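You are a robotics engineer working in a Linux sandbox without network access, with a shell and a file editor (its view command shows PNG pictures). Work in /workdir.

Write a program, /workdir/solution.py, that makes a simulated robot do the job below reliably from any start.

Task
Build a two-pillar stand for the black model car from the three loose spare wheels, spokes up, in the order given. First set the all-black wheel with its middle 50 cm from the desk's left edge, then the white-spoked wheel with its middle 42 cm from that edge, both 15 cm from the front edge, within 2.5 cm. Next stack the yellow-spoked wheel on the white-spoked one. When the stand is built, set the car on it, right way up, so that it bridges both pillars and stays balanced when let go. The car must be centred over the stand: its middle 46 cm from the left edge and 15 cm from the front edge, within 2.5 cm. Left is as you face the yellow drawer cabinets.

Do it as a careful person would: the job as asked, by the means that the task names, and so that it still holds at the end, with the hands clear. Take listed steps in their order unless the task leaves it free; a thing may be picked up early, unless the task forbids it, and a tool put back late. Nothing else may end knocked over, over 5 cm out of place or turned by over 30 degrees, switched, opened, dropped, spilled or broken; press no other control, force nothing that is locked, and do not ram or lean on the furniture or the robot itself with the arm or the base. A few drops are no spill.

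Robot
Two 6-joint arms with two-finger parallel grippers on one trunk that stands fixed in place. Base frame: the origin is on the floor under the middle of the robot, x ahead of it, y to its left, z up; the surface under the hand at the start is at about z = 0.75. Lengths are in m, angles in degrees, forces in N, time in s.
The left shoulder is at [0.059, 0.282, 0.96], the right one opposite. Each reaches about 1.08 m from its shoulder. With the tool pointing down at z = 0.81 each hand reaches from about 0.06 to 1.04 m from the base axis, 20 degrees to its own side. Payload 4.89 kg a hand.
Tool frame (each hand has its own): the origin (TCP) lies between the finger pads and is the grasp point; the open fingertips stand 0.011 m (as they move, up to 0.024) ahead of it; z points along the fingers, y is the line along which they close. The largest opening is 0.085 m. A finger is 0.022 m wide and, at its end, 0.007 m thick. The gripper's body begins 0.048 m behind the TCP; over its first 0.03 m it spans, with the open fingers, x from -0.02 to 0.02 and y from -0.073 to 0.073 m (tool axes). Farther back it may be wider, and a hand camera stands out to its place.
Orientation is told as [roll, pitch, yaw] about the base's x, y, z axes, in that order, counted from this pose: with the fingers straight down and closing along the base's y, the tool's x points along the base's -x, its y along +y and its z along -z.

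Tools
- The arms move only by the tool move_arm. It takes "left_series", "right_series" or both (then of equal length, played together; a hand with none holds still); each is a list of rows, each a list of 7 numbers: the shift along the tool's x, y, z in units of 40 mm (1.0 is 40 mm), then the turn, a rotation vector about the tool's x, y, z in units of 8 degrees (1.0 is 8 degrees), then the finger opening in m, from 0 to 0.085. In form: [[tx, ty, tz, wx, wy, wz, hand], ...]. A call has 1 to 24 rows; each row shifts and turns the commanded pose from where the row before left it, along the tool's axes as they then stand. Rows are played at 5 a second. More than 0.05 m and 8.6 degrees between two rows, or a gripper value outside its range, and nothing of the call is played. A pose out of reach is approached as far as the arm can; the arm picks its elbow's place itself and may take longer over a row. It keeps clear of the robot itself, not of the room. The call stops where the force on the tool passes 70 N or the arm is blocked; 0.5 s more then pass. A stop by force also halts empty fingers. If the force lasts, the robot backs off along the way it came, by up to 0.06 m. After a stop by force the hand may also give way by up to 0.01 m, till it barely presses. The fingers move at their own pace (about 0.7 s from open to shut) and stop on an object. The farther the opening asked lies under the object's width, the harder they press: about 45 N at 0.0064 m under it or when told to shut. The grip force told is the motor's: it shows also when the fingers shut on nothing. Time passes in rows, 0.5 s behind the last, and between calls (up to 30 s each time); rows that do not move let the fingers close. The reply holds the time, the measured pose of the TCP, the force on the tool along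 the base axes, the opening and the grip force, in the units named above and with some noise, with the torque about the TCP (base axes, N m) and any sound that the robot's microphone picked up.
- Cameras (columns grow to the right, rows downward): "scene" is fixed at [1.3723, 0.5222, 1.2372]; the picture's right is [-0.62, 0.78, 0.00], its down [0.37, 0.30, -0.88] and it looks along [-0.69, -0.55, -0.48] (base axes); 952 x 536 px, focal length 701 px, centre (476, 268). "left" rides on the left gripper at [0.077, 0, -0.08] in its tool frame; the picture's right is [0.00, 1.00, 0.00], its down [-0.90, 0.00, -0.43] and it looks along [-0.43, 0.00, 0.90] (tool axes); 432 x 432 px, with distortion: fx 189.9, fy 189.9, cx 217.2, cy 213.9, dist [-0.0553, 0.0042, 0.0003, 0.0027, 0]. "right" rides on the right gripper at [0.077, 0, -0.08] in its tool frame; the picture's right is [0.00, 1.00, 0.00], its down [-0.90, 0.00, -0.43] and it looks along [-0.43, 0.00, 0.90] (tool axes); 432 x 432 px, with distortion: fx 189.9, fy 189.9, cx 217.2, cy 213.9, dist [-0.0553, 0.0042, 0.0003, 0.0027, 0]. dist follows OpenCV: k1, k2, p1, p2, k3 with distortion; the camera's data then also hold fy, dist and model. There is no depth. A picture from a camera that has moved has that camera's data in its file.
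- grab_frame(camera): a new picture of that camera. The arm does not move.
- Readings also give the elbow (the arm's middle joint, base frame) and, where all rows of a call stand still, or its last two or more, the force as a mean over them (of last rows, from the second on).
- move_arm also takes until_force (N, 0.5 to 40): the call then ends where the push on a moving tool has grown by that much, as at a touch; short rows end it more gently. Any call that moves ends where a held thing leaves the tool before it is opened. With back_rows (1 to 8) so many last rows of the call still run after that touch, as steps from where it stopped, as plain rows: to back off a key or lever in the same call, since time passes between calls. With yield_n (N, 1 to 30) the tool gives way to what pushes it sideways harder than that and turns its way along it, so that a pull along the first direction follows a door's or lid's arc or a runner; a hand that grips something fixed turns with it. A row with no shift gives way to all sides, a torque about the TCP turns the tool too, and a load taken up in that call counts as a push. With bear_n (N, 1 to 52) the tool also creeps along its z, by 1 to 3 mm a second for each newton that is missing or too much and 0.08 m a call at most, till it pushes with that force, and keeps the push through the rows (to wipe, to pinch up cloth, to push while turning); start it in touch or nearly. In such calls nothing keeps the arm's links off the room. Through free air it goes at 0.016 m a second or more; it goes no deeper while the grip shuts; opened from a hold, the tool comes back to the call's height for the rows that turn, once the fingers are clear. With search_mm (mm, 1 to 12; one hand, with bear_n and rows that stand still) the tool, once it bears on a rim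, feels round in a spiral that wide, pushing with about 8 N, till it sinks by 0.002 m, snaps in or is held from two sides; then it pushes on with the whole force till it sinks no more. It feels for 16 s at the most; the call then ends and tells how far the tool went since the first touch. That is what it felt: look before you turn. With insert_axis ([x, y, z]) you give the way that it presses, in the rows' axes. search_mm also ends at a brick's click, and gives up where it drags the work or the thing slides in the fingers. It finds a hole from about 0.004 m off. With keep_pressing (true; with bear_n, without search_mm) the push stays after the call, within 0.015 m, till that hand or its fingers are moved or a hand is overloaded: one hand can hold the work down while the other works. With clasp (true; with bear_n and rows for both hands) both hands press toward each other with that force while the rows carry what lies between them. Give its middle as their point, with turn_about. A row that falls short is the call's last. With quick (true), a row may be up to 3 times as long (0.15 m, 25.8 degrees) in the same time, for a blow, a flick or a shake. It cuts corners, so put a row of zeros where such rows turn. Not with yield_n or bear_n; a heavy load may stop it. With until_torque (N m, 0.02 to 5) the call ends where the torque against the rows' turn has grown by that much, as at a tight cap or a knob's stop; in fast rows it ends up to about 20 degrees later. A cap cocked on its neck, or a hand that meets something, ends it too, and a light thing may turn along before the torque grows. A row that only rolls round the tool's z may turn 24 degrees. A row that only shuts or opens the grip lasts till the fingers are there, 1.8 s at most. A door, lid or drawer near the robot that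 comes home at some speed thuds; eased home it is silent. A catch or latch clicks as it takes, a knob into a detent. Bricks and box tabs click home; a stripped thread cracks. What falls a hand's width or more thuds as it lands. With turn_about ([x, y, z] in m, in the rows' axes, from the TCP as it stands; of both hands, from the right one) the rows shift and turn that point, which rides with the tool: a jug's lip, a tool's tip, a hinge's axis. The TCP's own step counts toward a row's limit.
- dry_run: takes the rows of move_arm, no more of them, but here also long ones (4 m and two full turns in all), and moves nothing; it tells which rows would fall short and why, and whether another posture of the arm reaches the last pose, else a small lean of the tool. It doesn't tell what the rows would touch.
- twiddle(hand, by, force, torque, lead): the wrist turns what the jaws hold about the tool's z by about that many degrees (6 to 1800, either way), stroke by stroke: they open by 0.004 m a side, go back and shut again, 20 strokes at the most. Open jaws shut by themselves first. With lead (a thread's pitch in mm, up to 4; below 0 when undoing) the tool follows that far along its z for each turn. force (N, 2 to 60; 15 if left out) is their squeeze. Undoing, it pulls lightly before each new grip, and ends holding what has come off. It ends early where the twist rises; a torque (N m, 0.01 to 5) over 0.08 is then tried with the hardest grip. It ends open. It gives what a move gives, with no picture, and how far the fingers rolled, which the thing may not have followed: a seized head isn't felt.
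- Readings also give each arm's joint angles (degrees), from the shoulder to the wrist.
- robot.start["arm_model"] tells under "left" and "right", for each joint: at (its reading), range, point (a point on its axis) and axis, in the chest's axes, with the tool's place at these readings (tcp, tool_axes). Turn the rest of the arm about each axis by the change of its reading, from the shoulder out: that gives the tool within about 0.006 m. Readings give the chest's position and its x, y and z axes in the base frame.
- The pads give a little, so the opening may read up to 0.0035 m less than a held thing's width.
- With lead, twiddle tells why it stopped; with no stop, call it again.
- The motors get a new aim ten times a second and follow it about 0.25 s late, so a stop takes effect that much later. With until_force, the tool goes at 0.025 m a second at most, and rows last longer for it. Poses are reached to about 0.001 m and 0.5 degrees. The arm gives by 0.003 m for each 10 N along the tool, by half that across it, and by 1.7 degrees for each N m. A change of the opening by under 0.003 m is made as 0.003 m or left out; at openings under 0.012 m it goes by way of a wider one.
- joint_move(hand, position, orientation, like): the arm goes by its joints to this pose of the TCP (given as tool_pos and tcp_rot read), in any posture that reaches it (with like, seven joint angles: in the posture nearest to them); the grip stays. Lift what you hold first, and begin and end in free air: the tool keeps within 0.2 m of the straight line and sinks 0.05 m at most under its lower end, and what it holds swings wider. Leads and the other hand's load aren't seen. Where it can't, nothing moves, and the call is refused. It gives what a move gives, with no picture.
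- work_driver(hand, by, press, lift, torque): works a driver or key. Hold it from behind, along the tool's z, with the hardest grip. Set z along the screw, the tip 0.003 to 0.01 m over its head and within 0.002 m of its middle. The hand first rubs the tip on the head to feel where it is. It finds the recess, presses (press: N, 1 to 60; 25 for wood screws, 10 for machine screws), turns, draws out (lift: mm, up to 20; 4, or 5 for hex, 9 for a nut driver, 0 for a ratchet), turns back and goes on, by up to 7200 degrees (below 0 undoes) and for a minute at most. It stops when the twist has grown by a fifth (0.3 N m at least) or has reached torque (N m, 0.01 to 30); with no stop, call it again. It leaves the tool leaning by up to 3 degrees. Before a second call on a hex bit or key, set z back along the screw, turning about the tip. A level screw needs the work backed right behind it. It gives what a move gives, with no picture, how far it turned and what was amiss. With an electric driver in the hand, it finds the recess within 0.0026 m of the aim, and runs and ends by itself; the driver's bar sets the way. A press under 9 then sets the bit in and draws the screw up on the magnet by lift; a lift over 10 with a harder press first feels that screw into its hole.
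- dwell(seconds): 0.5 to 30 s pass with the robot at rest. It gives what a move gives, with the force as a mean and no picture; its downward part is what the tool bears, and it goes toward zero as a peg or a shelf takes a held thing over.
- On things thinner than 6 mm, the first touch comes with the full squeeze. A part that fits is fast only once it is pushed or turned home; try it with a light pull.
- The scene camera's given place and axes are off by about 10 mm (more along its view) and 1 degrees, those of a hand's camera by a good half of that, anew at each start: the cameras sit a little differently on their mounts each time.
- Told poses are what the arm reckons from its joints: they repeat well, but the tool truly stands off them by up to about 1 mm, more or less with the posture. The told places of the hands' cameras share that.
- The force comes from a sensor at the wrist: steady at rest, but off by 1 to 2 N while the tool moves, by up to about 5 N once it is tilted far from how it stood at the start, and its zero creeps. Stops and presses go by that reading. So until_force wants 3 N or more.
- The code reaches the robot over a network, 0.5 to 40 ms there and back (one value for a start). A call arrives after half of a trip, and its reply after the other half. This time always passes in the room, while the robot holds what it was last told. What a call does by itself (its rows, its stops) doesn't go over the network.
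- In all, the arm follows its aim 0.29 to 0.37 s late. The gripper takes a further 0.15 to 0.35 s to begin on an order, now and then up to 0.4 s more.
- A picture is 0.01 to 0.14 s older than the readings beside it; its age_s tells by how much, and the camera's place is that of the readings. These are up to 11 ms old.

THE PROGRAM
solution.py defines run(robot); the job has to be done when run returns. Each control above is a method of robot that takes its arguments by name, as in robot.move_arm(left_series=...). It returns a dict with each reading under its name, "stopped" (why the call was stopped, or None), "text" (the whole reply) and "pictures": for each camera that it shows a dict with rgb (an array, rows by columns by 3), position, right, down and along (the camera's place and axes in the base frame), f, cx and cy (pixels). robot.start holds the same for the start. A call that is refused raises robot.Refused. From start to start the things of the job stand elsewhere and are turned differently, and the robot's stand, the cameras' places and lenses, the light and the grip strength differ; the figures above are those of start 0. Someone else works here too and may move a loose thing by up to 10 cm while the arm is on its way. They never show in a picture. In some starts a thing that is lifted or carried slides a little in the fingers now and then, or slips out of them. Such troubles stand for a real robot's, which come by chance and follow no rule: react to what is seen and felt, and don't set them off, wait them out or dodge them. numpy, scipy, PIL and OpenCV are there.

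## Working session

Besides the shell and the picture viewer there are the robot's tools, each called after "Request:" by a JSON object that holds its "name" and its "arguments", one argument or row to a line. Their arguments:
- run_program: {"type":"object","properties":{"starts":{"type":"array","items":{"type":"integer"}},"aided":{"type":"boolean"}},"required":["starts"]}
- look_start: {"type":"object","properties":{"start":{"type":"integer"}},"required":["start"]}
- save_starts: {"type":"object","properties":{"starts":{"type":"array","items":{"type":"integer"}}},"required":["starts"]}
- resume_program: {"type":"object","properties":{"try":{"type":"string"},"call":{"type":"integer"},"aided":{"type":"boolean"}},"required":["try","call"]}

Start 0 reads:
time_s: 0.0
left_tool_pos: [0.5377, 0.2825, 1.0764]
left_tcp_rot: [0.0, 0.1, 0.0]
left_wrist_force: [0.0, 0.0, 0.0]
left_torque: [0.0, 0.0, 0.0]
left_width: 0.0851
left_grip_force: 0.0
left_joint angles: [0.4, -1.0, 0.0, 100.7, 99.6, 90.0, 0.4]
left_elbow: [0.053, 0.4129, 1.385]
right_tool_pos: [0.6606, -0.2584, 1.0303]
right_tcp_rot: [0.0, 0.0, 0.0]
right_wrist_force: [0.0, 0.0, 0.0]
right_torque: [0.0, 0.0, 0.0]
right_width: 0.0851
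right_grip_force: 0.0
right_joint angles: [2.6, 17.3, 0.0, 86.5, 103.8, 90.0, 2.6]
right_elbow: [0.1862, -0.407, 1.366]
chest position: [0.0, 0.0001, 0.9599]
chest axes: [[1.0, -0.0002, 0.0], [0.0002, 1.0, 0.0], [0.0, 0.0, 1.0]]
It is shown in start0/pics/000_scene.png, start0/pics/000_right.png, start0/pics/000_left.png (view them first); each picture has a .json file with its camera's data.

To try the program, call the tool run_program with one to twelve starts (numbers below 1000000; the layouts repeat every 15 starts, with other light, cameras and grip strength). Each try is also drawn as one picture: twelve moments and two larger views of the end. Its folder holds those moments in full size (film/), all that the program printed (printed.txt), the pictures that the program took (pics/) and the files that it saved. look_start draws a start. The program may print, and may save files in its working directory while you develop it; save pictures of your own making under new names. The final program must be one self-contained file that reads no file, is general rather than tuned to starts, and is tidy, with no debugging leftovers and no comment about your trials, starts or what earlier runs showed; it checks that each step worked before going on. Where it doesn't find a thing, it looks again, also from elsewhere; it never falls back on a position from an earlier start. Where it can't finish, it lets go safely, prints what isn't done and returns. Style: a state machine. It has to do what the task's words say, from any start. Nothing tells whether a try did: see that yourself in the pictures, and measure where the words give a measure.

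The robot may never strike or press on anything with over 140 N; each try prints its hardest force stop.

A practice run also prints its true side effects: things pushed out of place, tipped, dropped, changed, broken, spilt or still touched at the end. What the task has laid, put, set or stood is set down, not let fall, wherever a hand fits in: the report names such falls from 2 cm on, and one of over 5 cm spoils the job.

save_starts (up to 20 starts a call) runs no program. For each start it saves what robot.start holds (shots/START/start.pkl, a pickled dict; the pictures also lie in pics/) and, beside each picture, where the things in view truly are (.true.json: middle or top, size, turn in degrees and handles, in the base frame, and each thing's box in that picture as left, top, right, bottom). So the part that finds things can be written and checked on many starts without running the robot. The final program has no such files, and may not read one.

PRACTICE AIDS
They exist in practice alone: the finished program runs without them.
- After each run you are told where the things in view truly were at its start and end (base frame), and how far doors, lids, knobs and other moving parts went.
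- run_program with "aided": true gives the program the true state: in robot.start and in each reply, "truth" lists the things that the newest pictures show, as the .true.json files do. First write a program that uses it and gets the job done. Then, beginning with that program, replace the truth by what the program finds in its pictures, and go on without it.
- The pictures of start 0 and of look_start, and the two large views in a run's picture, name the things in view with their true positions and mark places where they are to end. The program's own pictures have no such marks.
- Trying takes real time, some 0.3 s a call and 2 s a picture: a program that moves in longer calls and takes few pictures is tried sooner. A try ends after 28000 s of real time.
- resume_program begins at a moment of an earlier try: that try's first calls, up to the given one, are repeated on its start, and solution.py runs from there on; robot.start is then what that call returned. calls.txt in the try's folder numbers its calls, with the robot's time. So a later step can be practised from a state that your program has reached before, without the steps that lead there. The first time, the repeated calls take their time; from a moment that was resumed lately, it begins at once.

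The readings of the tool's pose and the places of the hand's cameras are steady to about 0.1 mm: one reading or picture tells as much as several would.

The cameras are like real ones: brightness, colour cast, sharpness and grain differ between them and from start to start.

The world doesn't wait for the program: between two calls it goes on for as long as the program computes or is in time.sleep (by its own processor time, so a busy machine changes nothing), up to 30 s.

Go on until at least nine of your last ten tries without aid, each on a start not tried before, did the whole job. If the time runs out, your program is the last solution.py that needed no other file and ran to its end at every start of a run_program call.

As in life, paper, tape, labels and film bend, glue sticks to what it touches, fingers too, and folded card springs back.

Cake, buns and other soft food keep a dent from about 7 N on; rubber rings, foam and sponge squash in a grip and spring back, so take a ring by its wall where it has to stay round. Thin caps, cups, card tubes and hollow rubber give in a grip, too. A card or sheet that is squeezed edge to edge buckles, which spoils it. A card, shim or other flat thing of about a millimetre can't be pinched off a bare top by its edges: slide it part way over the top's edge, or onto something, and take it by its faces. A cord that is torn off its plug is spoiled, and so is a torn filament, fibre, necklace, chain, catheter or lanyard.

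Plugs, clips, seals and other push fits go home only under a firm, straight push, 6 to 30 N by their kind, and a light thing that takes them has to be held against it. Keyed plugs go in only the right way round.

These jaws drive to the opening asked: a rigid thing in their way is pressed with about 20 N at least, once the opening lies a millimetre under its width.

```bash
cd /workdir; ls -laR . | head -50; cat start0/pics/*.json; nproc; python3 -c "import numpy, scipy, cv2, PIL; print(numpy.__version__, scipy.__version__, cv2.__version__, PIL.__version__)"; python3 --version
```

```text
.:
total 16
drwxr-xr-x  4 agent agent 4096 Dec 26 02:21 .
drwxr-xr-x 22 root  root  4096 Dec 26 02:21 ..
drwxr-xr-x  2 agent agent 4096 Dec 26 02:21 pics
drwxr-xr-x  3 agent agent 4096 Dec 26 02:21 start0

./pics:
total 8
drwxr-xr-x 2 agent agent 4096 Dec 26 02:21 .
drwxr-xr-x 4 agent agent 4096 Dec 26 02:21 ..

./start0:
total 12
drwxr-xr-x 3 agent agent 4096 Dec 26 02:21 .
drwxr-xr-x 4 agent agent 4096 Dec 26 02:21 ..
drwxr-xr-x 2 agent agent 4096 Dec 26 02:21 pics

./start0/pics:
total 1448
drwxr-xr-x 2 agent agent   4096 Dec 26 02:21 .
drwxr-xr-x 3 agent agent   4096 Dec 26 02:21 ..
-rw-r--r-- 1 agent agent    275 Jan  1  1970 000_left.json
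-rw-r--r-- 1 agent agent 254038 Jan  1  1970 000_left.png
-rw-r--r-- 1 agent agent    276 Jan  1  1970 000_right.json
-rw-r--r-- 1 agent agent 292372 Jan  1  1970 000_right.png
-rw-r--r-- 1 agent agent    196 Jan  1  1970 000_scene.json
-rw-r--r-- 1 agent agent 907339 Jan  1  1970 000_scene.png
{"position": [0.4612, 0.2829, 1.1572], "right": [0.0008, 1.0, -0.0016], "down": [0.9036, -0.0002, 0.4284], "along": [0.4284, -0.0017, -0.9036], "f": 189.9, "cx": 217.2, "cy": 213.9, "fy": 189.9, "dist": [-0.0553, 0.0042, 0.0003, 0.0027, 0], "model": "radial", "age_s": 0.075}{"position": [0.5839, -0.2591, 1.1108], "right": [0.0019, 1.0, -0.0013], "down": [0.9028, -0.0011, 0.4301], "along": [0.4301, -0.0021, -0.9028], "f": 189.9, "cx": 217.2, "cy": 213.9, "fy": 189.9, "dist": [-0.0553, 0.0042, 0.0003, 0.0027, 0], "model": "radial", "age_s": 0.067}{"position": [1.3723, 0.5222, 1.2372], "right": [-0.6199, 0.7847, 0.0], "down": [0.3736, 0.2952, -0.8793], "along": [-0.69, -0.5451, -0.4762], "f": 701.0, "cx": 476.0, "cy": 268.0, "age_s": 0.089}2
2.3.5 1.16.1 4.12.0 12.3.0
Python 3.13.15
```

View /workdir/start0/pics/000_scene.png

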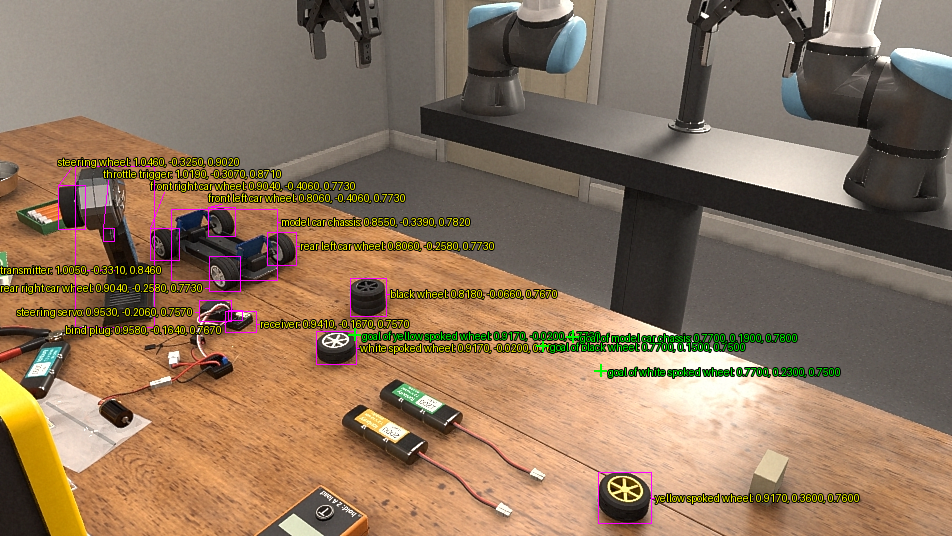

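View /workdir/start0/pics/000_right.png

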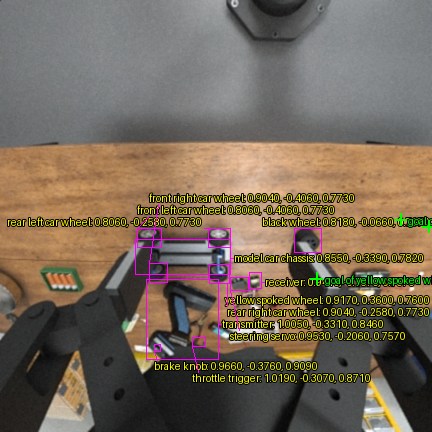

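View /workdir/start0/pics/000_left.png

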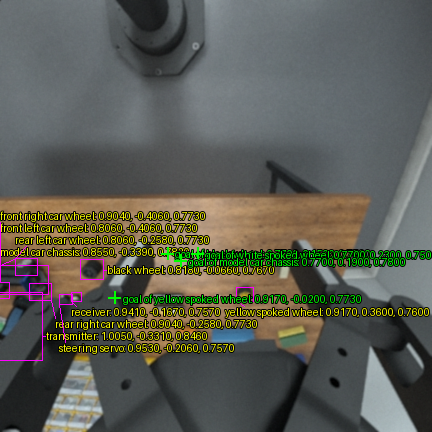

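Request:
{"name": "save_starts", "arguments": {
  "starts": [0,1,2,3,4,5,6,7,8,9,10,11,12,13,14,15,16,17,18,19]
}}

```text
shots/0: start.pkl, pics/000_scene.true.json, pics/000_right.true.json, pics/000_left.true.json
shots/1: start.pkl, pics/000_scene.true.json, pics/000_right.true.json, pics/000_left.true.json
shots/2: start.pkl, pics/000_scene.true.json, pics/000_right.true.json, pics/000_left.true.json
shots/3: start.pkl, pics/000_scene.true.json, pics/000_right.true.json, pics/000_left.true.json
shots/4: start.pkl, pics/000_scene.true.json, pics/000_right.true.json, pics/000_left.true.json
shots/5: start.pkl, pics/000_scene.true.json, pics/000_right.true.json, pics/000_left.true.json
shots/6: start.pkl, pics/000_scene.true.json, pics/000_right.true.json, pics/000_left.true.json
shots/7: start.pkl, pics/000_scene.true.json, pics/000_right.true.json, pics/000_left.true.json
shots/8: start.pkl, pics/000_scene.true.json, pics/000_right.true.json, pics/000_left.true.json
shots/9: start.pkl, pics/000_scene.true.json, pics/000_right.true.json, pics/000_left.true.json
shots/10: start.pkl, pics/000_scene.true.json, pics/000_right.true.json, pics/000_left.true.json
shots/11: start.pkl, pics/000_scene.true.json, pics/000_right.true.json, pics/000_left.true.json
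shots/12: start.pkl, pics/000_scene.true.json, pics/000_right.true.json, pics/000_left.true.json
shots/13: start.pkl, pics/000_scene.true.json, pics/000_right.true.json, pics/000_left.true.json
shots/14: start.pkl, pics/000_scene.true.json, pics/000_right.true.json, pics/000_left.true.json
shots/15: start.pkl, pics/000_scene.true.json, pics/000_right.true.json, pics/000_left.true.json
shots/16: start.pkl, pics/000_scene.true.json, pics/000_right.true.json, pics/000_left.true.json
shots/17: start.pkl, pics/000_scene.true.json, pics/000_right.true.json, pics/000_left.true.json
shots/18: start.pkl, pics/000_scene.true.json, pics/000_right.true.json, pics/000_left.true.json
shots/19: start.pkl, pics/000_scene.true.json, pics/000_right.true.json, pics/000_left.true.json
```

```bash
cd /workdir; ls -R shots/0; cat shots/0/pics/000_scene.true.json; echo; cat shots/0/pics/000_left.true.json; python3 -c "
import pickle
s=pickle.load(open('shots/0/start.pkl','rb'))
for k,v in s.items():
    if k=='pictures':
        for c,p in v.items():
            print(c,{a:(b if a!='rgb' else b.shape) for a,b in p.items()})
    else: print(k,':',v)
"
```

```text
shots/0:
pics
start.pkl

shots/0/pics:
000_left.json
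000_left.png
000_left.true.json
000_right.json
000_right.png
000_right.true.json
000_scene.json
000_scene.png
000_scene.true.json
{"time_s": 0.0, "things": [{"name": "black wheel", "centre": [0.818, -0.066, 0.767], "size": [0.046, 0.045, 0.034], "yaw": 174.0, "tilt": 0, "foot_top_z": [0.75, 0.784], "box": [350, 278, 386, 316]}, {"name": "desk front strip", "top": [0.755, -0.3, 0.75], "size": [1.2, 0.25], "yaw": -90.0}, {"name": "white spoked wheel", "centre": [0.917, -0.02, 0.76], "size": [0.046, 0.045, 0.02], "yaw": -90.0, "tilt": 0, "foot_top_z": [0.75, 0.77], "box": [316, 331, 356, 364]}, {"name": "yellow spoked wheel", "centre": [0.917, 0.36, 0.76], "size": [0.046, 0.045, 0.02], "yaw": -90.0, "tilt": 0, "foot_top_z": [0.75, 0.77], "box": [598, 472, 651, 523]}, {"name": "model car chassis", "centre": [0.855, -0.339, 0.782], "size": [0.076, 0.214, 0.047], "yaw": 0.0, "tilt": 0, "foot_top_z": [0.759, 0.806], "box": [171, 209, 277, 280]}, {"name": "rear left car wheel", "centre": [0.806, -0.258, 0.773], "moves": "turns", "axis": [1.0, 0.0, 0.0], "pivot": [0.806, -0.258, 0.773], "now": 0.0, "shut_open": [0.0, 360.0], "box": [267, 232, 296, 265]}, {"name": "front left car wheel", "centre": [0.806, -0.406, 0.773], "moves": "turns", "axis": [1.0, 0.0, 0.0], "pivot": [0.806, -0.406, 0.773], "now": 0.0, "shut_open": [0.0, 360.0], "box": [208, 207, 235, 236]}, {"name": "brake knob", "centre": [0.966, -0.376, 0.909], "handles": [[0.966, -0.376, 0.91]], "moves": "turns", "axis": [0.21, 0.35, -0.91], "pivot": [0.967, -0.375, 0.906], "now": -0.0, "shut_open": [-120.0, 120.0]}, {"name": "rear right car wheel", "centre": [0.904, -0.258, 0.773], "moves": "turns", "axis": [1.0, 0.0, 0.0], "pivot": [0.904, -0.258, 0.773], "now": 0.0, "shut_open": [0.0, 360.0], "box": [209, 256, 240, 291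]}, {"name": "front right car wheel", "centre": [0.904, -0.406, 0.773], "moves": "turns", "axis": [1.0, 0.0, 0.0], "pivot": [0.904, -0.406, 0.773], "now": 0.0, "shut_open": [0.0, 360.0], "box": [150, 228, 179, 260]}, {"name": "transmitter", "centre": [1.005, -0.331, 0.846], "size": [0.153, 0.061, 0.192], "yaw": -121.0, "tilt": 0, "foot_top_z": [0.75, 0.942], "box": [75, 166, 154, 327]}, {"name": "throttle trigger", "centre": [1.019, -0.307, 0.871], "handles": [[1.018, -0.308, 0.863]], "moves": "turns", "axis": [-0.86, 0.52, 0.0], "pivot": [1.016, -0.311, 0.885], "now": 0.0, "shut_open": [0.0, 22.0], "box": [103, 228, 114, 241]}, {"name": "steering servo", "centre": [0.953, -0.206, 0.757], "size": [0.037, 0.024, 0.015], "yaw": -68.0, "tilt": 0, "foot_top_z": [0.75, 0.765], "box": [199, 300, 231, 321]}, {"name": "bind plug", "centre": [0.958, -0.164, 0.767], "size": [0.002, 0.008, 0.012], "yaw": -78.0, "tilt": 0, "foot_top_z": [0.761, 0.773], "box": [228, 310, 242, 320]}, {"name": "receiver", "centre": [0.941, -0.167, 0.757], "size": [0.023, 0.045, 0.015], "yaw": -78.0, "tilt": 0, "foot_top_z": [0.75, 0.764], "box": [225, 311, 256, 332]}, {"name": "steering wheel", "centre": [1.046, -0.325, 0.902], "handles": [[1.047, -0.326, 0.902]], "moves": "turns", "axis": [-0.86, 0.52, 0.0], "pivot": [1.034, -0.318, 0.902], "now": -0.0, "shut_open": [0.0, 35.0], "box": [58, 185, 85, 229]}]}
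{"time_s": 0.0, "things": [{"name": "black wheel", "centre": [0.818, -0.066, 0.767], "size": [0.046, 0.045, 0.034], "yaw": 174.0, "tilt": 0, "foot_top_z": [0.75, 0.784], "box": [80, 259, 103, 279]}, {"name": "desk front strip", "top": [0.755, -0.3, 0.75], "size": [1.2, 0.25], "yaw": -90.0}, {"name": "white spoked wheel", "centre": [0.917, -0.02, 0.76], "size": [0.046, 0.045, 0.02], "yaw": -90.0, "tilt": 0, "foot_top_z": [0.75, 0.77]}, {"name": "yellow spoked wheel", "centre": [0.917, 0.36, 0.76], "size": [0.046, 0.045, 0.02], "yaw": -90.0, "tilt": 0, "foot_top_z": [0.75, 0.77], "box": [236, 287, 253, 301]}, {"name": "model car chassis", "centre": [0.855, -0.339, 0.782], "size": [0.076, 0.214, 0.047], "yaw": 0.0, "tilt": 0, "foot_top_z": [0.759, 0.806], "box": [-15, 265, 48, 294]}, {"name": "rear left car wheel", "centre": [0.806, -0.258, 0.773], "moves": "turns", "axis": [1.0, 0.0, 0.0], "pivot": [0.806, -0.258, 0.773], "now": 0.0, "shut_open": [0.0, 360.0], "box": [15, 258, 37, 275]}, {"name": "front left car wheel", "centre": [0.806, -0.406, 0.773], "moves": "turns", "axis": [1.0, 0.0, 0.0], "pivot": [0.806, -0.406, 0.773], "now": 0.0, "shut_open": [0.0, 360.0], "box": [-15, 257, -7, 270]}, {"name": "brake knob", "centre": [0.966, -0.376, 0.909], "handles": [[0.966, -0.376, 0.91]], "moves": "turns", "axis": [0.21, 0.35, -0.91], "pivot": [0.967, -0.375, 0.906], "now": -0.0, "shut_open": [-120.0, 120.0]}, {"name": "rear right car wheel", "centre": [0.904, -0.258, 0.773], "moves": "turns", "axis": [1.0, 0.0, 0.0], "pivot": [0.904, -0.258, 0.773], "now": 0.0, "shut_open": [0.0, 360.0], "box": [29, 283, 51, 300]}, {"name": "front right car wheel", "centre": [0.904, -0.406, 0.773], "moves": "turns", "axis": [1.0, 0.0, 0.0], "pivot": [0.904, -0.406, 0.773], "now": 0.0, "shut_open":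 [0.0, 360.0], "box": [-13, 282, 9, 298]}, {"name": "transmitter", "centre": [1.005, -0.331, 0.846], "size": [0.153, 0.061, 0.192], "yaw": -121.0, "tilt": 0, "foot_top_z": [0.75, 0.942], "box": [-14, 292, 42, 360]}, {"name": "throttle trigger", "centre": [1.019, -0.307, 0.871], "handles": [[1.018, -0.308, 0.863]], "moves": "turns", "axis": [-0.86, 0.52, 0.0], "pivot": [1.016, -0.311, 0.885], "now": 0.0, "shut_open": [0.0, 22.0]}, {"name": "steering servo", "centre": [0.953, -0.206, 0.757], "size": [0.037, 0.024, 0.015], "yaw": -68.0, "tilt": 0, "foot_top_z": [0.75, 0.765], "box": [59, 294, 72, 304]}, {"name": "bind plug", "centre": [0.958, -0.164, 0.767], "size": [0.002, 0.008, 0.012], "yaw": -78.0, "tilt": 0, "foot_top_z": [0.761, 0.773]}, {"name": "receiver", "centre": [0.941, -0.167, 0.757], "size": [0.023, 0.045, 0.015], "yaw": -78.0, "tilt": 0, "foot_top_z": [0.75, 0.764], "box": [71, 292, 81, 301]}, {"name": "steering wheel", "centre": [1.046, -0.325, 0.902], "handles": [[1.047, -0.326, 0.902]], "moves": "turns", "axis": [-0.86, 0.52, 0.0], "pivot": [1.034, -0.318, 0.902], "now": -0.0, "shut_open": [0.0, 35.0]}]}stopped : None
text : time_s: 0.0
left_tool_pos: [0.5377, 0.2825, 1.0764]
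left_tcp_rot: [0.0, 0.1, 0.0]
left_wrist_force: [0.0, 0.0, 0.0]
left_torque: [0.0, 0.0, 0.0]
left_width: 0.0851
left_grip_force: 0.0
left_joint angles: [0.4, -1.0, 0.0, 100.7, 99.6, 90.0, 0.4]
left_elbow: [0.053, 0.4129, 1.385]
right_tool_pos: [0.6606, -0.2584, 1.0303]
right_tcp_rot: [0.0, 0.0, 0.0]
right_wrist_force: [0.0, 0.0, 0.0]
right_torque: [0.0, 0.0, 0.0]
right_width: 0.0851
right_grip_force: 0.0
right_joint angles: [2.6, 17.3, 0.0, 86.5, 103.8, 90.0, 2.6]
right_elbow: [0.1862, -0.407, 1.366]
chest position: [0.0, 0.0001, 0.9599]
chest axes: [[1.0, -0.0002, 0.0], [0.0002, 1.0, 0.0], [0.0, 0.0, 1.0]]
time_s : 0.0
left_tool_pos : [0.5377, 0.2825, 1.0764]
left_tcp_rot : [0.0, 0.1, 0.0]
left_wrist_force : [0.0, 0.0, 0.0]
left_torque : [0.0, 0.0, 0.0]
left_width : 0.0851
left_grip_force : 0.0
left_joint angles : [0.4, -1.0, 0.0, 100.7, 99.6, 90.0, 0.4]
left_elbow : [0.053, 0.4129, 1.385]
right_tool_pos : [0.6606, -0.2584, 1.0303]
right_tcp_rot : [0.0, 0.0, 0.0]
right_wrist_force : [0.0, 0.0, 0.0]
right_torque : [0.0, 0.0, 0.0]
right_width : 0.0851
right_grip_force : 0.0
right_joint angles : [2.6, 17.3, 0.0, 86.5, 103.8, 90.0, 2.6]
right_elbow : [0.1862, -0.407, 1.366]
chest position : [0.0, 0.0001, 0.9599]
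chest axes : [[1.0, -0.0002, 0.0], [0.0002, 1.0, 0.0], [0.0, 0.0, 1.0]]
scene {'position': array([1.3723, 0.5222, 1.2372]), 'right': array([-0.6199,  0.7847,  0.    ]), 'down': array([ 0.3736,  0.2952, -0.8793]), 'along': array([-0.69  , -0.5451, -0.4762]), 'f': 701.0, 'cx': 476.0, 'cy': 268.0, 'age_s': 0.089, 'rgb': (536, 952, 3)}
right {'position': array([ 0.5839, -0.2591,  1.1108]), 'right': array([ 0.0019,  1.    , -0.0013]), 'down': array([ 0.9028, -0.0011,  0.4301]), 'along': array([ 0.4301, -0.0021, -0.9028]), 'f': 189.9, 'cx': 217.2, 'cy': 213.9, 'fy': 189.9, 'dist': array([-0.0553,  0.0042,  0.0003,  0.0027,  0.    ]), 'model': 'radial', 'age_s': 0.067, 'rgb': (432, 432, 3)}
left {'position': array([0.4612, 0.2829, 1.1572]), 'right': array([ 8.0e-04,  1.0e+00, -1.6e-03]), 'down': array([ 9.036e-01, -2.000e-04,  4.284e-01]), 'along': array([ 0.4284, -0.0017, -0.9036]), 'f': 189.9, 'cx': 217.2, 'cy': 213.9, 'fy': 189.9, 'dist': array([-0.0553,  0.0042,  0.0003,  0.0027,  0.    ]), 'model': 'radial', 'age_s': 0.075, 'rgb': (432, 432, 3)}
arm_model : {'left': {'at': [0.39, -1.0, 0.0, 100.71, 99.61, 89.97, 0.44], 'range': [[-170.0, 170.0], [-95.0, 112.0], [0.0, 0.0], [2.0, 164.0], [-66.0, 273.0], [-170.0, 170.0], [-175.0, 175.0]], 'point': [[0.06, 0.42, 0.0], [0.0591, 0.282, 0.0], [0.0591, 0.282, 0.0], [0.0525, 0.413, 0.4249], [0.4389, 0.4104, 0.3588], [0.4381, 0.2834, 0.3588], [0.5379, 0.2827, 0.2587]], 'axis': [[0.0, 0.0, -1.0], [0.0068, 1.0, 0.0], [0.0, 0.0, 0.0], [0.0068, 1.0, 0.0], [-0.0068, -1.0, 0.0], [1.0, -0.0068, -0.0018], [0.0018, 0.0006, 1.0]], 'slides': [False, False, False, False, False, False, False], 'tcp': [0.5376, 0.2826, 0.1166], 'tool_axes': [[-1.0, -0.0009, 0.0018], [-0.0009, 1.0, -0.0006], [-0.0018, -0.0006, -1.0]]}, 'right': {'at': [2.62, 17.33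, 0.0, 86.46, 103.8, 90.01, 2.63], 'range': [[-170.0, 170.0], [-95.0, 112.0], [0.0, 0.0], [2.0, 164.0], [-66.0, 273.0], [-170.0, 170.0], [-175.0, 175.0]], 'point': [[0.06, -0.42, 0.0], [0.0537, -0.2821, 0.0], [0.0537, -0.2821, 0.0], [0.1861, -0.4072, 0.4057], [0.5664, -0.3898, 0.3123], [0.5606, -0.263, 0.3123], [0.6606, -0.2584, 0.2123]], 'axis': [[0.0, 0.0, 1.0], [-0.0457, 0.999, 0.0], [0.0, 0.0, 0.0], [-0.0457, 0.999, 0.0], [0.0457, -0.999, 0.0], [-0.999, -0.0457, -0.0002], [0.0002, -0.0001, -1.0]], 'slides': [False, False, False, False, False, False, False], 'tcp': [0.6606, -0.2584, 0.0702], 'tool_axes': [[-1.0, 0.0002, -0.0002], [0.0002, 1.0, -0.0001], [0.0002, -0.0001, -1.0]]}}
```

```bash
cd /workdir; cat > tab.py <<'E'
import json,pickle,sys
import numpy as np
for s in range(20):
    T={}
    for c in ['scene','left','right']:
        for t in json.load(open(f'shots/{s}/pics/000_{c}.true.json'))['things']:
            T.setdefault(t['name'],t)
    st=pickle.load(open(f'shots/{s}/start.pkl','rb'))
    print('==',s,st['left_tool_pos'],st['left_tcp_rot'],st['right_tool_pos'],st['right_tcp_rot'],st['chest position'],st['pictures']['scene']['position'],st['pictures']['scene']['along'])
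    for n,t in T.items():
        if 'moves' in t: continue
        print('   ',n,t.get('centre',t.get('top')),t.get('size'),t.get('yaw'),t.get('tilt'))
E
python3 tab.py
python3 -c "
import cv2,numpy as np
for k in range(0,20,6):
    ims=[cv2.imread(f'shots/{s}/pics/000_scene.png') for s in range(k,min(k+6,20))]
    while len(ims)<6: ims.append(ims[0]*0)
    cv2.imwrite(f'pics/scenes{k}.png',np.vstack([np.hstack(ims[i:i+2]) for i in (0,2,4)]))
"
```

```text
== 0 [0.5377, 0.2825, 1.0764] [0.0, 0.1, 0.0] [0.6606, -0.2584, 1.0303] [0.0, 0.0, 0.0] [0.0, 0.0001, 0.9599] [1.3723 0.5222 1.2372] [-0.69   -0.5451 -0.4762]
    black wheel [0.818, -0.066, 0.767] [0.046, 0.045, 0.034] 174.0 0
    desk front strip [0.755, -0.3, 0.75] [1.2, 0.25] -90.0 None
    white spoked wheel [0.917, -0.02, 0.76] [0.046, 0.045, 0.02] -90.0 0
    yellow spoked wheel [0.917, 0.36, 0.76] [0.046, 0.045, 0.02] -90.0 0
    model car chassis [0.855, -0.339, 0.782] [0.076, 0.214, 0.047] 0.0 0
    transmitter [1.005, -0.331, 0.846] [0.153, 0.061, 0.192] -121.0 0
    steering servo [0.953, -0.206, 0.757] [0.037, 0.024, 0.015] -68.0 0
    bind plug [0.958, -0.164, 0.767] [0.002, 0.008, 0.012] -78.0 0
    receiver [0.941, -0.167, 0.757] [0.023, 0.045, 0.015] -78.0 0
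== 1 [0.6625, 0.3654, 1.0808] [0.0, 0.0, 0.0] [0.6468, -0.286, 1.033] [0.0, 0.0, 0.1] [-0.0, -0.0001, 0.96] [ 0.8188 -0.8604  1.0689] [-0.1472  0.9554 -0.2561]
    black wheel [0.749, -0.082, 0.767] [0.046, 0.045, 0.034] -126.0 0
    desk front strip [0.705, -0.35, 0.75] [1.2, 0.25] -90.0 None
    white spoked wheel [0.878, -0.07, 0.76] [0.046, 0.045, 0.02] -90.0 0
    yellow spoked wheel [0.872, 0.303, 0.76] [0.046, 0.045, 0.02] 38.0 0
    model car chassis [0.781, -0.304, 0.782] [0.076, 0.214, 0.047] 0.0 0
    sealed label carton [0.778, 0.407, 0.765] [0.02, 0.04, 0.03] -90.0 0
== 2 [0.5652, 0.3584, 1.0223] [0.0, 0.1, 0.0] [0.6468, -0.1616, 1.0593] [0.1, 0.0, 0.0] [-0.0002, 0.0001, 0.9601] [ 0.135  -0.7243  1.0704] [ 0.6099  0.7665 -0.2012]
    black wheel [0.644, -0.034, 0.767] [0.046, 0.045, 0.034] 85.0 0
    desk front strip [0.655, -0.3, 0.75] [1.2, 0.25] -90.0 None
    white spoked wheel [0.773, -0.017, 0.76] [0.046, 0.045, 0.02] 150.0 0
    yellow spoked wheel [0.752, 0.163, 0.76] [0.046, 0.045, 0.02] -99.0 0
    model car chassis [0.691, -0.298, 0.782] [0.076, 0.214, 0.047] 0.0 0
    sealed label carton [0.66, 0.457, 0.765] [0.02, 0.04, 0.03] -90.0 0
    bind loop [0.876, -0.162, 0.783] None None None
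    bind plug [0.858, -0.164, 0.767] [0.002, 0.008, 0.012] -78.0 0
== 3 [0.5669, 0.2548, 1.0363] [0.0, 0.0, 0.0] [0.6788, -0.3614, 1.0415] [-0.1, 0.0, 0.0] [-0.0001, -0.0001, 0.96] [ 0.2201 -0.7618  1.1297] [ 0.5683  0.7748 -0.277 ]
    black wheel [0.7, -0.147, 0.767] [0.046, 0.045, 0.034] 28.0 0
    desk front strip [0.705, -0.4, 0.75] [1.2, 0.25] -90.0 None
    white spoked wheel [0.823, -0.103, 0.76] [0.046, 0.045, 0.02] -174.0 0
    yellow spoked wheel [0.808, 0.219, 0.76] [0.046, 0.045, 0.02] 89.0 0
    model car chassis [0.731, -0.328, 0.782] [0.076, 0.214, 0.047] 0.0 0
    sealed label carton [0.729, 0.357, 0.765] [0.02, 0.04, 0.03] -90.0 0
== 4 [0.5412, 0.3548, 1.0649] [0.0, -0.1, 0.0] [0.5875, -0.1868, 1.0649] [0.0, 0.1, -0.1] [-0.0, 0.0001, 0.9599] [1.0826 0.6489 1.2137] [-0.5826 -0.6892 -0.4308]
    black wheel [0.703, -0.05, 0.767] [0.046, 0.045, 0.034] -90.0 0
    desk front strip [0.705, -0.3, 0.75] [1.2, 0.25] -90.0 None
    white spoked wheel [0.799, -0.03, 0.76] [0.046, 0.045, 0.02] -144.0 0
    yellow spoked wheel [0.817, 0.232, 0.76] [0.046, 0.045, 0.02] 76.0 0
    model car chassis [0.719, -0.259, 0.782] [0.076, 0.214, 0.047] 0.0 0
    sealed label carton [0.713, 0.457, 0.765] [0.02, 0.04, 0.03] -90.0 0
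    bind plug [0.908, -0.164, 0.767] [0.002, 0.008, 0.012] -78.0 0
    receiver [0.891, -0.167, 0.757] [0.023, 0.045, 0.015] -78.0 0
    bind loop [0.926, -0.162, 0.783] None None None
== 5 [0.7176, 0.3639, 1.0271] [0.0, 0.0, 0.0] [0.6256, -0.2273, 1.0491] [0.0, 0.0, 0.0] [-0.0001, 0.0001, 0.96] [ 1.0562 -0.7195  1.2618] [-0.4049  0.7575 -0.5121]
    black wheel [0.746, -0.1, 0.767] [0.046, 0.045, 0.034] -90.0 0
    desk front strip [0.705, -0.35, 0.75] [1.2, 0.25] -90.0 None
    white spoked wheel [0.833, -0.08, 0.76] [0.046, 0.045, 0.02] -139.0 0
    yellow spoked wheel [0.811, 0.204, 0.76] [0.046, 0.045, 0.02] 101.0 0
    model car chassis [0.776, -0.307, 0.782] [0.076, 0.214, 0.047] 0.0 0
    sealed label carton [0.756, 0.407, 0.765] [0.02, 0.04, 0.03] -90.0 0
    green pack plug [0.888, 0.23, 0.753] [0.008, 0.005, 0.013] 4.0 90
    green pack lead [0.885, 0.175, 0.753] None None None
    gold pack plug [0.943, 0.23, 0.753] [0.008, 0.005, 0.013] 4.0 90
== 6 [0.5412, 0.2692, 1.0875] [0.0, 0.0, 0.0] [0.5372, -0.1593, 1.0243] [0.1, -0.1, -0.1] [-0.0001, -0.0, 0.96] [1.3031 0.523  1.0864] [-0.7333 -0.6152 -0.2894]
    black wheel [0.791, -0.089, 0.767] [0.046, 0.045, 0.034] -113.0 0
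    desk front strip [0.705, -0.35, 0.75] [1.2, 0.25] -90.0 None
    white spoked wheel [0.879, -0.07, 0.76] [0.046, 0.045, 0.02] -90.0 0
    yellow spoked wheel [0.891, 0.274, 0.76] [0.046, 0.045, 0.02] 72.0 0
    model car chassis [0.818, -0.257, 0.782] [0.076, 0.214, 0.047] 0.0 0
    sealed label carton [0.779, 0.407, 0.765] [0.02, 0.04, 0.03] -90.0 0
== 7 [0.6015, 0.2613, 0.9888] [0.0, 0.0, 0.0] [0.6328, -0.2856, 1.0897] [0.0, -0.1, 0.0] [0.0, 0.0, 0.9601] [ 0.1955 -0.7298  1.2303] [ 0.5853  0.7207 -0.3716]
    black wheel [0.721, -0.103, 0.767] [0.046, 0.045, 0.034] -2.0 0
    desk front strip [0.705, -0.35, 0.75] [1.2, 0.25] -90.0 None
    white spoked wheel [0.836, -0.063, 0.76] [0.046, 0.045, 0.02] -5.0 0
    yellow spoked wheel [0.83, 0.251, 0.76] [0.046, 0.045, 0.02] -87.0 0
    model car chassis [0.752, -0.342, 0.782] [0.076, 0.214, 0.047] 0.0 0
    sealed label carton [0.75, 0.407, 0.765] [0.02, 0.04, 0.03] -90.0 0
    green pack lead [0.885, 0.175, 0.753] None None None
== 8 [0.6796, 0.3031, 1.0629] [0.0, 0.0, 0.0] [0.627, -0.1881, 1.0091] [0.0, 0.0, 0.0] [0.0, 0.0, 0.9601] [0.0622 0.5173 1.238 ] [ 0.7647 -0.5261 -0.3721]
    black wheel [0.719, -0.05, 0.767] [0.046, 0.045, 0.034] -90.0 0
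    desk front strip [0.705, -0.3, 0.75] [1.2, 0.25] -90.0 None
    white spoked wheel [0.829, -0.02, 0.76] [0.046, 0.045, 0.02] -90.0 0
    yellow spoked wheel [0.848, 0.329, 0.76] [0.046, 0.045, 0.02] -169.0 0
    model car chassis [0.767, -0.342, 0.782] [0.076, 0.214, 0.047] 0.0 0
    sealed label carton [0.729, 0.457, 0.765] [0.02, 0.04, 0.03] -90.0 0
    bind plug [0.908, -0.164, 0.767] [0.002, 0.008, 0.012] -78.0 0
    receiver [0.891, -0.167, 0.757] [0.023, 0.045, 0.015] -78.0 0
    green pack plug [0.888, 0.28, 0.753] [0.008, 0.005, 0.013] 4.0 90
== 9 [0.6889, 0.3289, 1.0413] [-0.1, 0.1, -0.1] [0.5252, -0.1961, 1.0253] [0.0, 0.0, 0.0] [0.0, 0.0002, 0.9599] [1.2133 0.6251 1.1953] [-0.6235 -0.65   -0.4344]
    black wheel [0.727, -0.061, 0.767] [0.046, 0.045, 0.034] -82.0 0
    desk front strip [0.655, -0.3, 0.75] [1.2, 0.25] -90.0 None
    white spoked wheel [0.825, -0.02, 0.76] [0.046, 0.045, 0.02] -90.0 0
    yellow spoked wheel [0.842, 0.363, 0.76] [0.046, 0.045, 0.02] -104.0 0
    model car chassis [0.774, -0.308, 0.782] [0.076, 0.214, 0.047] 0.0 0
    sealed label carton [0.725, 0.457, 0.765] [0.02, 0.04, 0.03] -90.0 0
    green pack plug [0.838, 0.28, 0.753] [0.008, 0.005, 0.013] 4.0 90
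    green pack lead [0.835, 0.225, 0.753] None None None
    gold pack plug [0.893, 0.28, 0.753] [0.008, 0.005, 0.013] 4.0 90
    gold pack lead [0.89, 0.225, 0.753] None None None
    green label pack [0.835, 0.13, 0.758] [0.092, 0.032, 0.017] -90.0 0
    gold label pack [0.89, 0.13, 0.758] [0.092, 0.032, 0.017] -90.0 0
== 10 [0.5057, 0.2415, 1.0357] [0.0, 0.0, 0.0] [0.5108, -0.2305, 1.0919] [0.0, 0.0, 0.0] [-0.0, -0.0001, 0.9599] [1.0787 1.0733 1.1569] [-0.36   -0.8997 -0.2469]
    black wheel [0.787, -0.138, 0.767] [0.046, 0.045, 0.034] 14.0 0
    desk front strip [0.705, -0.4, 0.75] [1.2, 0.25] -90.0 None
    white spoked wheel [0.874, -0.12, 0.76] [0.046, 0.045, 0.02] -90.0 0
    yellow spoked wheel [0.893, 0.276, 0.76] [0.046, 0.045, 0.02] -126.0 0
    model car chassis [0.801, -0.293, 0.782] [0.076, 0.214, 0.047] 0.0 0
    sealed label carton [0.774, 0.357, 0.765] [0.02, 0.04, 0.03] -90.0 0
== 11 [0.5535, 0.321, 1.0635] [0.0, 0.0, 0.0] [0.5222, -0.2037, 1.0241] [0.0, -0.1, 0.0] [-0.0001, -0.0003, 0.96] [1.3884 0.5366 1.0732] [-0.782  -0.5672 -0.2583]
    black wheel [0.738, -0.06, 0.767] [0.046, 0.045, 0.034] -91.0 0
    desk front strip [0.755, -0.3, 0.75] [1.2, 0.25] -90.0 None
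    white spoked wheel [0.854, -0.03, 0.76] [0.046, 0.045, 0.02] -91.0 0
    yellow spoked wheel [0.865, 0.37, 0.76] [0.046, 0.045, 0.02] -66.0 0
    model car chassis [0.773, -0.343, 0.782] [0.076, 0.214, 0.047] 0.0 0
    sealed label carton [0.754, 0.457, 0.765] [0.02, 0.04, 0.03] -90.0 0
== 12 [0.5824, 0.1863, 1.0897] [0.0, 0.0, 0.0] [0.5989, -0.3009, 1.054] [0.0, 0.0, 0.0] [-0.0, -0.0001, 0.9602] [0.8602 0.6628 1.2291] [-0.2589 -0.8339 -0.4874]
    black wheel [0.766, -0.159, 0.767] [0.046, 0.045, 0.034] 151.0 0
    desk front strip [0.705, -0.4, 0.75] [1.2, 0.25] -90.0 None
    white spoked wheel [0.879, -0.12, 0.76] [0.046, 0.045, 0.02] -90.0 0
    yellow spoked wheel [0.885, 0.215, 0.76] [0.046, 0.045, 0.02] -6.0 0
    model car chassis [0.787, -0.467, 0.782] [0.076, 0.214, 0.047] 0.0 0
    sealed label carton [0.779, 0.357, 0.765] [0.02, 0.04, 0.03] -90.0 0
    bind plug [0.908, -0.264, 0.767] [0.002, 0.008, 0.012] -78.0 0
    receiver [0.891, -0.267, 0.757] [0.023, 0.045, 0.015] -78.0 0
    steering servo [0.903, -0.306, 0.757] [0.037, 0.024, 0.015] -68.0 0
    bind loop [0.926, -0.262, 0.783] None None None
    transmitter [0.955, -0.431, 0.846] [0.153, 0.061, 0.192] -121.0 0
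== 13 [0.5661, 0.2021, 1.0239] [0.1, -0.1, -0.1] [0.6803, -0.2354, 1.0458] [0.0, -0.1, -0.1] [0.0001, 0.0001, 0.9598] [ 1.2677 -0.668   1.1809] [-0.6603  0.6472 -0.3809]
    black wheel [0.705, -0.084, 0.767] [0.046, 0.045, 0.034] 152.0 0
    desk front strip [0.705, -0.35, 0.75] [1.2, 0.25] -90.0 None
    white spoked wheel [0.832, -0.07, 0.76] [0.046, 0.045, 0.02] -90.0 0
    yellow spoked wheel [0.822, 0.257, 0.76] [0.046, 0.045, 0.02] 83.0 0
    model car chassis [0.735, -0.383, 0.782] [0.076, 0.214, 0.047] 0.0 0
    bind plug [0.908, -0.214, 0.767] [0.002, 0.008, 0.012] -78.0 0
    bind loop [0.926, -0.212, 0.783] None None None
== 14 [0.5377, 0.3018, 1.041] [0.0, 0.0, 0.1] [0.5846, -0.1929, 0.9936] [0.0, 0.0, 0.0] [0.0, 0.0001, 0.96] [0.3014 0.7371 1.1137] [ 0.5265 -0.7992 -0.2899]
    black wheel [0.737, -0.081, 0.767] [0.046, 0.045, 0.034] -66.0 0
    desk front strip [0.705, -0.35, 0.75] [1.2, 0.25] -90.0 None
    white spoked wheel [0.86, -0.07, 0.76] [0.046, 0.045, 0.02] -90.0 0
    yellow spoked wheel [0.861, 0.328, 0.76] [0.046, 0.045, 0.02] -72.0 0
    model car chassis [0.78, -0.307, 0.782] [0.076, 0.214, 0.047] 0.0 0
    sealed label carton [0.76, 0.407, 0.765] [0.02, 0.04, 0.03] -90.0 0
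    bind plug [0.908, -0.214, 0.767] [0.002, 0.008, 0.012] -78.0 0
    receiver [0.891, -0.217, 0.757] [0.023, 0.045, 0.015] -78.0 0
    bind loop [0.926, -0.212, 0.783] None None None
    steering servo [0.903, -0.256, 0.757] [0.037, 0.024, 0.015] -68.0 0
    servo lead [0.927, -0.234, 0.761] None None None
    throttle lead [0.947, -0.205, 0.775] None None None
== 15 [0.6949, 0.3938, 1.0007] [0.0, 0.0, 0.0] [0.6164, -0.1522, 1.0013] [0.0, 0.0, 0.0] [0.0, 0.0001, 0.9599] [0.2288 0.6572 1.2253] [ 0.6671 -0.6472 -0.3689]
    black wheel [0.818, -0.066, 0.767] [0.046, 0.045, 0.034] 174.0 0
    desk front strip [0.755, -0.3, 0.75] [1.2, 0.25] -90.0 None
    white spoked wheel [0.917, -0.02, 0.76] [0.046, 0.045, 0.02] -90.0 0
    yellow spoked wheel [0.917, 0.36, 0.76] [0.046, 0.045, 0.02] -90.0 0
    model car chassis [0.855, -0.339, 0.782] [0.076, 0.214, 0.047] 0.0 0
    sealed label carton [0.817, 0.457, 0.765] [0.02, 0.04, 0.03] -90.0 0
    green pack plug [0.938, 0.28, 0.753] [0.008, 0.005, 0.013] 4.0 90
    green pack lead [0.935, 0.225, 0.753] None None None
    gold pack plug [0.993, 0.28, 0.753] [0.008, 0.005, 0.013] 4.0 90
    receiver [0.941, -0.167, 0.757] [0.023, 0.045, 0.015] -78.0 0
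    bind plug [0.958, -0.164, 0.767] [0.002, 0.008, 0.012] -78.0 0
    steering servo [0.953, -0.206, 0.757] [0.037, 0.024, 0.015] -68.0 0
    gold pack lead [0.99, 0.225, 0.753] None None None
== 16 [0.5803, 0.2287, 0.9941] [0.0, 0.0, 0.0] [0.6378, -0.2638, 1.0866] [0.0, 0.0, 0.0] [0.0, 0.0001, 0.9601] [1.3126 0.5349 1.0991] [-0.7289 -0.6158 -0.2991]
    black wheel [0.749, -0.082, 0.767] [0.046, 0.045, 0.034] -126.0 0
    desk front strip [0.705, -0.35, 0.75] [1.2, 0.25] -90.0 None
    white spoked wheel [0.878, -0.07, 0.76] [0.046, 0.045, 0.02] -90.0 0
    yellow spoked wheel [0.872, 0.303, 0.76] [0.046, 0.045, 0.02] 38.0 0
    model car chassis [0.781, -0.304, 0.782] [0.076, 0.214, 0.047] 0.0 0
    sealed label carton [0.778, 0.407, 0.765] [0.02, 0.04, 0.03] -90.0 0
    green pack plug [0.888, 0.23, 0.753] [0.008, 0.005, 0.013] 4.0 90
    green pack lead [0.885, 0.175, 0.753] None None None
    transmitter [0.955, -0.381, 0.846] [0.153, 0.061, 0.192] -121.0 0
    green label pack [0.885, 0.08, 0.758] [0.092, 0.032, 0.017] -90.0 0
== 17 [0.5929, 0.2367, 1.0699] [0.0, 0.0, 0.0] [0.5447, -0.1321, 1.0359] [0.1, 0.0, -0.1] [-0.0001, -0.0001, 0.9601] [0.7071 0.6697 1.1651] [-0.2108 -0.8914 -0.4013]
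    black wheel [0.644, -0.034, 0.767] [0.046, 0.045, 0.034] 85.0 0
    desk front strip [0.655, -0.3, 0.75] [1.2, 0.25] -90.0 None
    white spoked wheel [0.773, -0.017, 0.76] [0.046, 0.045, 0.02] 150.0 0
    yellow spoked wheel [0.752, 0.163, 0.76] [0.046, 0.045, 0.02] -99.0 0
    model car chassis [0.691, -0.298, 0.782] [0.076, 0.214, 0.047] 0.0 0
    sealed label carton [0.66, 0.457, 0.765] [0.02, 0.04, 0.03] -90.0 0
    green pack lead [0.835, 0.225, 0.753] None None None
    green label pack [0.835, 0.13, 0.758] [0.092, 0.032, 0.017] -90.0 0
    bind plug [0.858, -0.164, 0.767] [0.002, 0.008, 0.012] -78.0 0
    receiver [0.841, -0.167, 0.757] [0.023, 0.045, 0.015] -78.0 0
    bind loop [0.876, -0.162, 0.783] None None None
== 18 [0.5926, 0.2325, 1.0904] [0.0, 0.0, 0.0] [0.5808, -0.3223, 1.0111] [0.0, 0.0, 0.0] [-0.0002, 0.0, 0.9599] [1.1933 0.9022 1.2455] [-0.4811 -0.8085 -0.3389]
    black wheel [0.7, -0.147, 0.767] [0.046, 0.045, 0.034] 28.0 0
    desk front strip [0.705, -0.4, 0.75] [1.2, 0.25] -90.0 None
    white spoked wheel [0.823, -0.103, 0.76] [0.046, 0.045, 0.02] -174.0 0
    yellow spoked wheel [0.808, 0.219, 0.76] [0.046, 0.045, 0.02] 89.0 0
    model car chassis [0.731, -0.328, 0.782] [0.076, 0.214, 0.047] 0.0 0
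    sealed label carton [0.729, 0.357, 0.765] [0.02, 0.04, 0.03] -90.0 0
    steering servo [0.903, -0.306, 0.757] [0.037, 0.024, 0.015] -68.0 0
    bind plug [0.908, -0.264, 0.767] [0.002, 0.008, 0.012] -78.0 0
    receiver [0.891, -0.267, 0.757] [0.023, 0.045, 0.015] -78.0 0
== 19 [0.6703, 0.2835, 1.0809] [0.0, 0.0, 0.0] [0.533, -0.1739, 1.0618] [0.0, -0.1, 0.0] [0.0002, 0.0, 0.9599] [1.2614 0.4492 1.0744] [-0.7757 -0.5689 -0.2733]
    black wheel [0.703, -0.05, 0.767] [0.046, 0.045, 0.034] -90.0 0
    desk front strip [0.705, -0.3, 0.75] [1.2, 0.25] -90.0 None
    white spoked wheel [0.799, -0.03, 0.76] [0.046, 0.045, 0.02] -144.0 0
    yellow spoked wheel [0.817, 0.232, 0.76] [0.046, 0.045, 0.02] 76.0 0
    model car chassis [0.719, -0.259, 0.782] [0.076, 0.214, 0.047] 0.0 0
    sealed label carton [0.713, 0.457, 0.765] [0.02, 0.04, 0.03] -90.0 0
    green pack lead [0.885, 0.225, 0.753] None None None
    green label pack [0.885, 0.13, 0.758] [0.092, 0.032, 0.017] -90.0 0
    gold pack lead [0.94, 0.225, 0.753] None None None
    gold label pack [0.94, 0.13, 0.758] [0.092, 0.032, 0.017] -90.0 0
```

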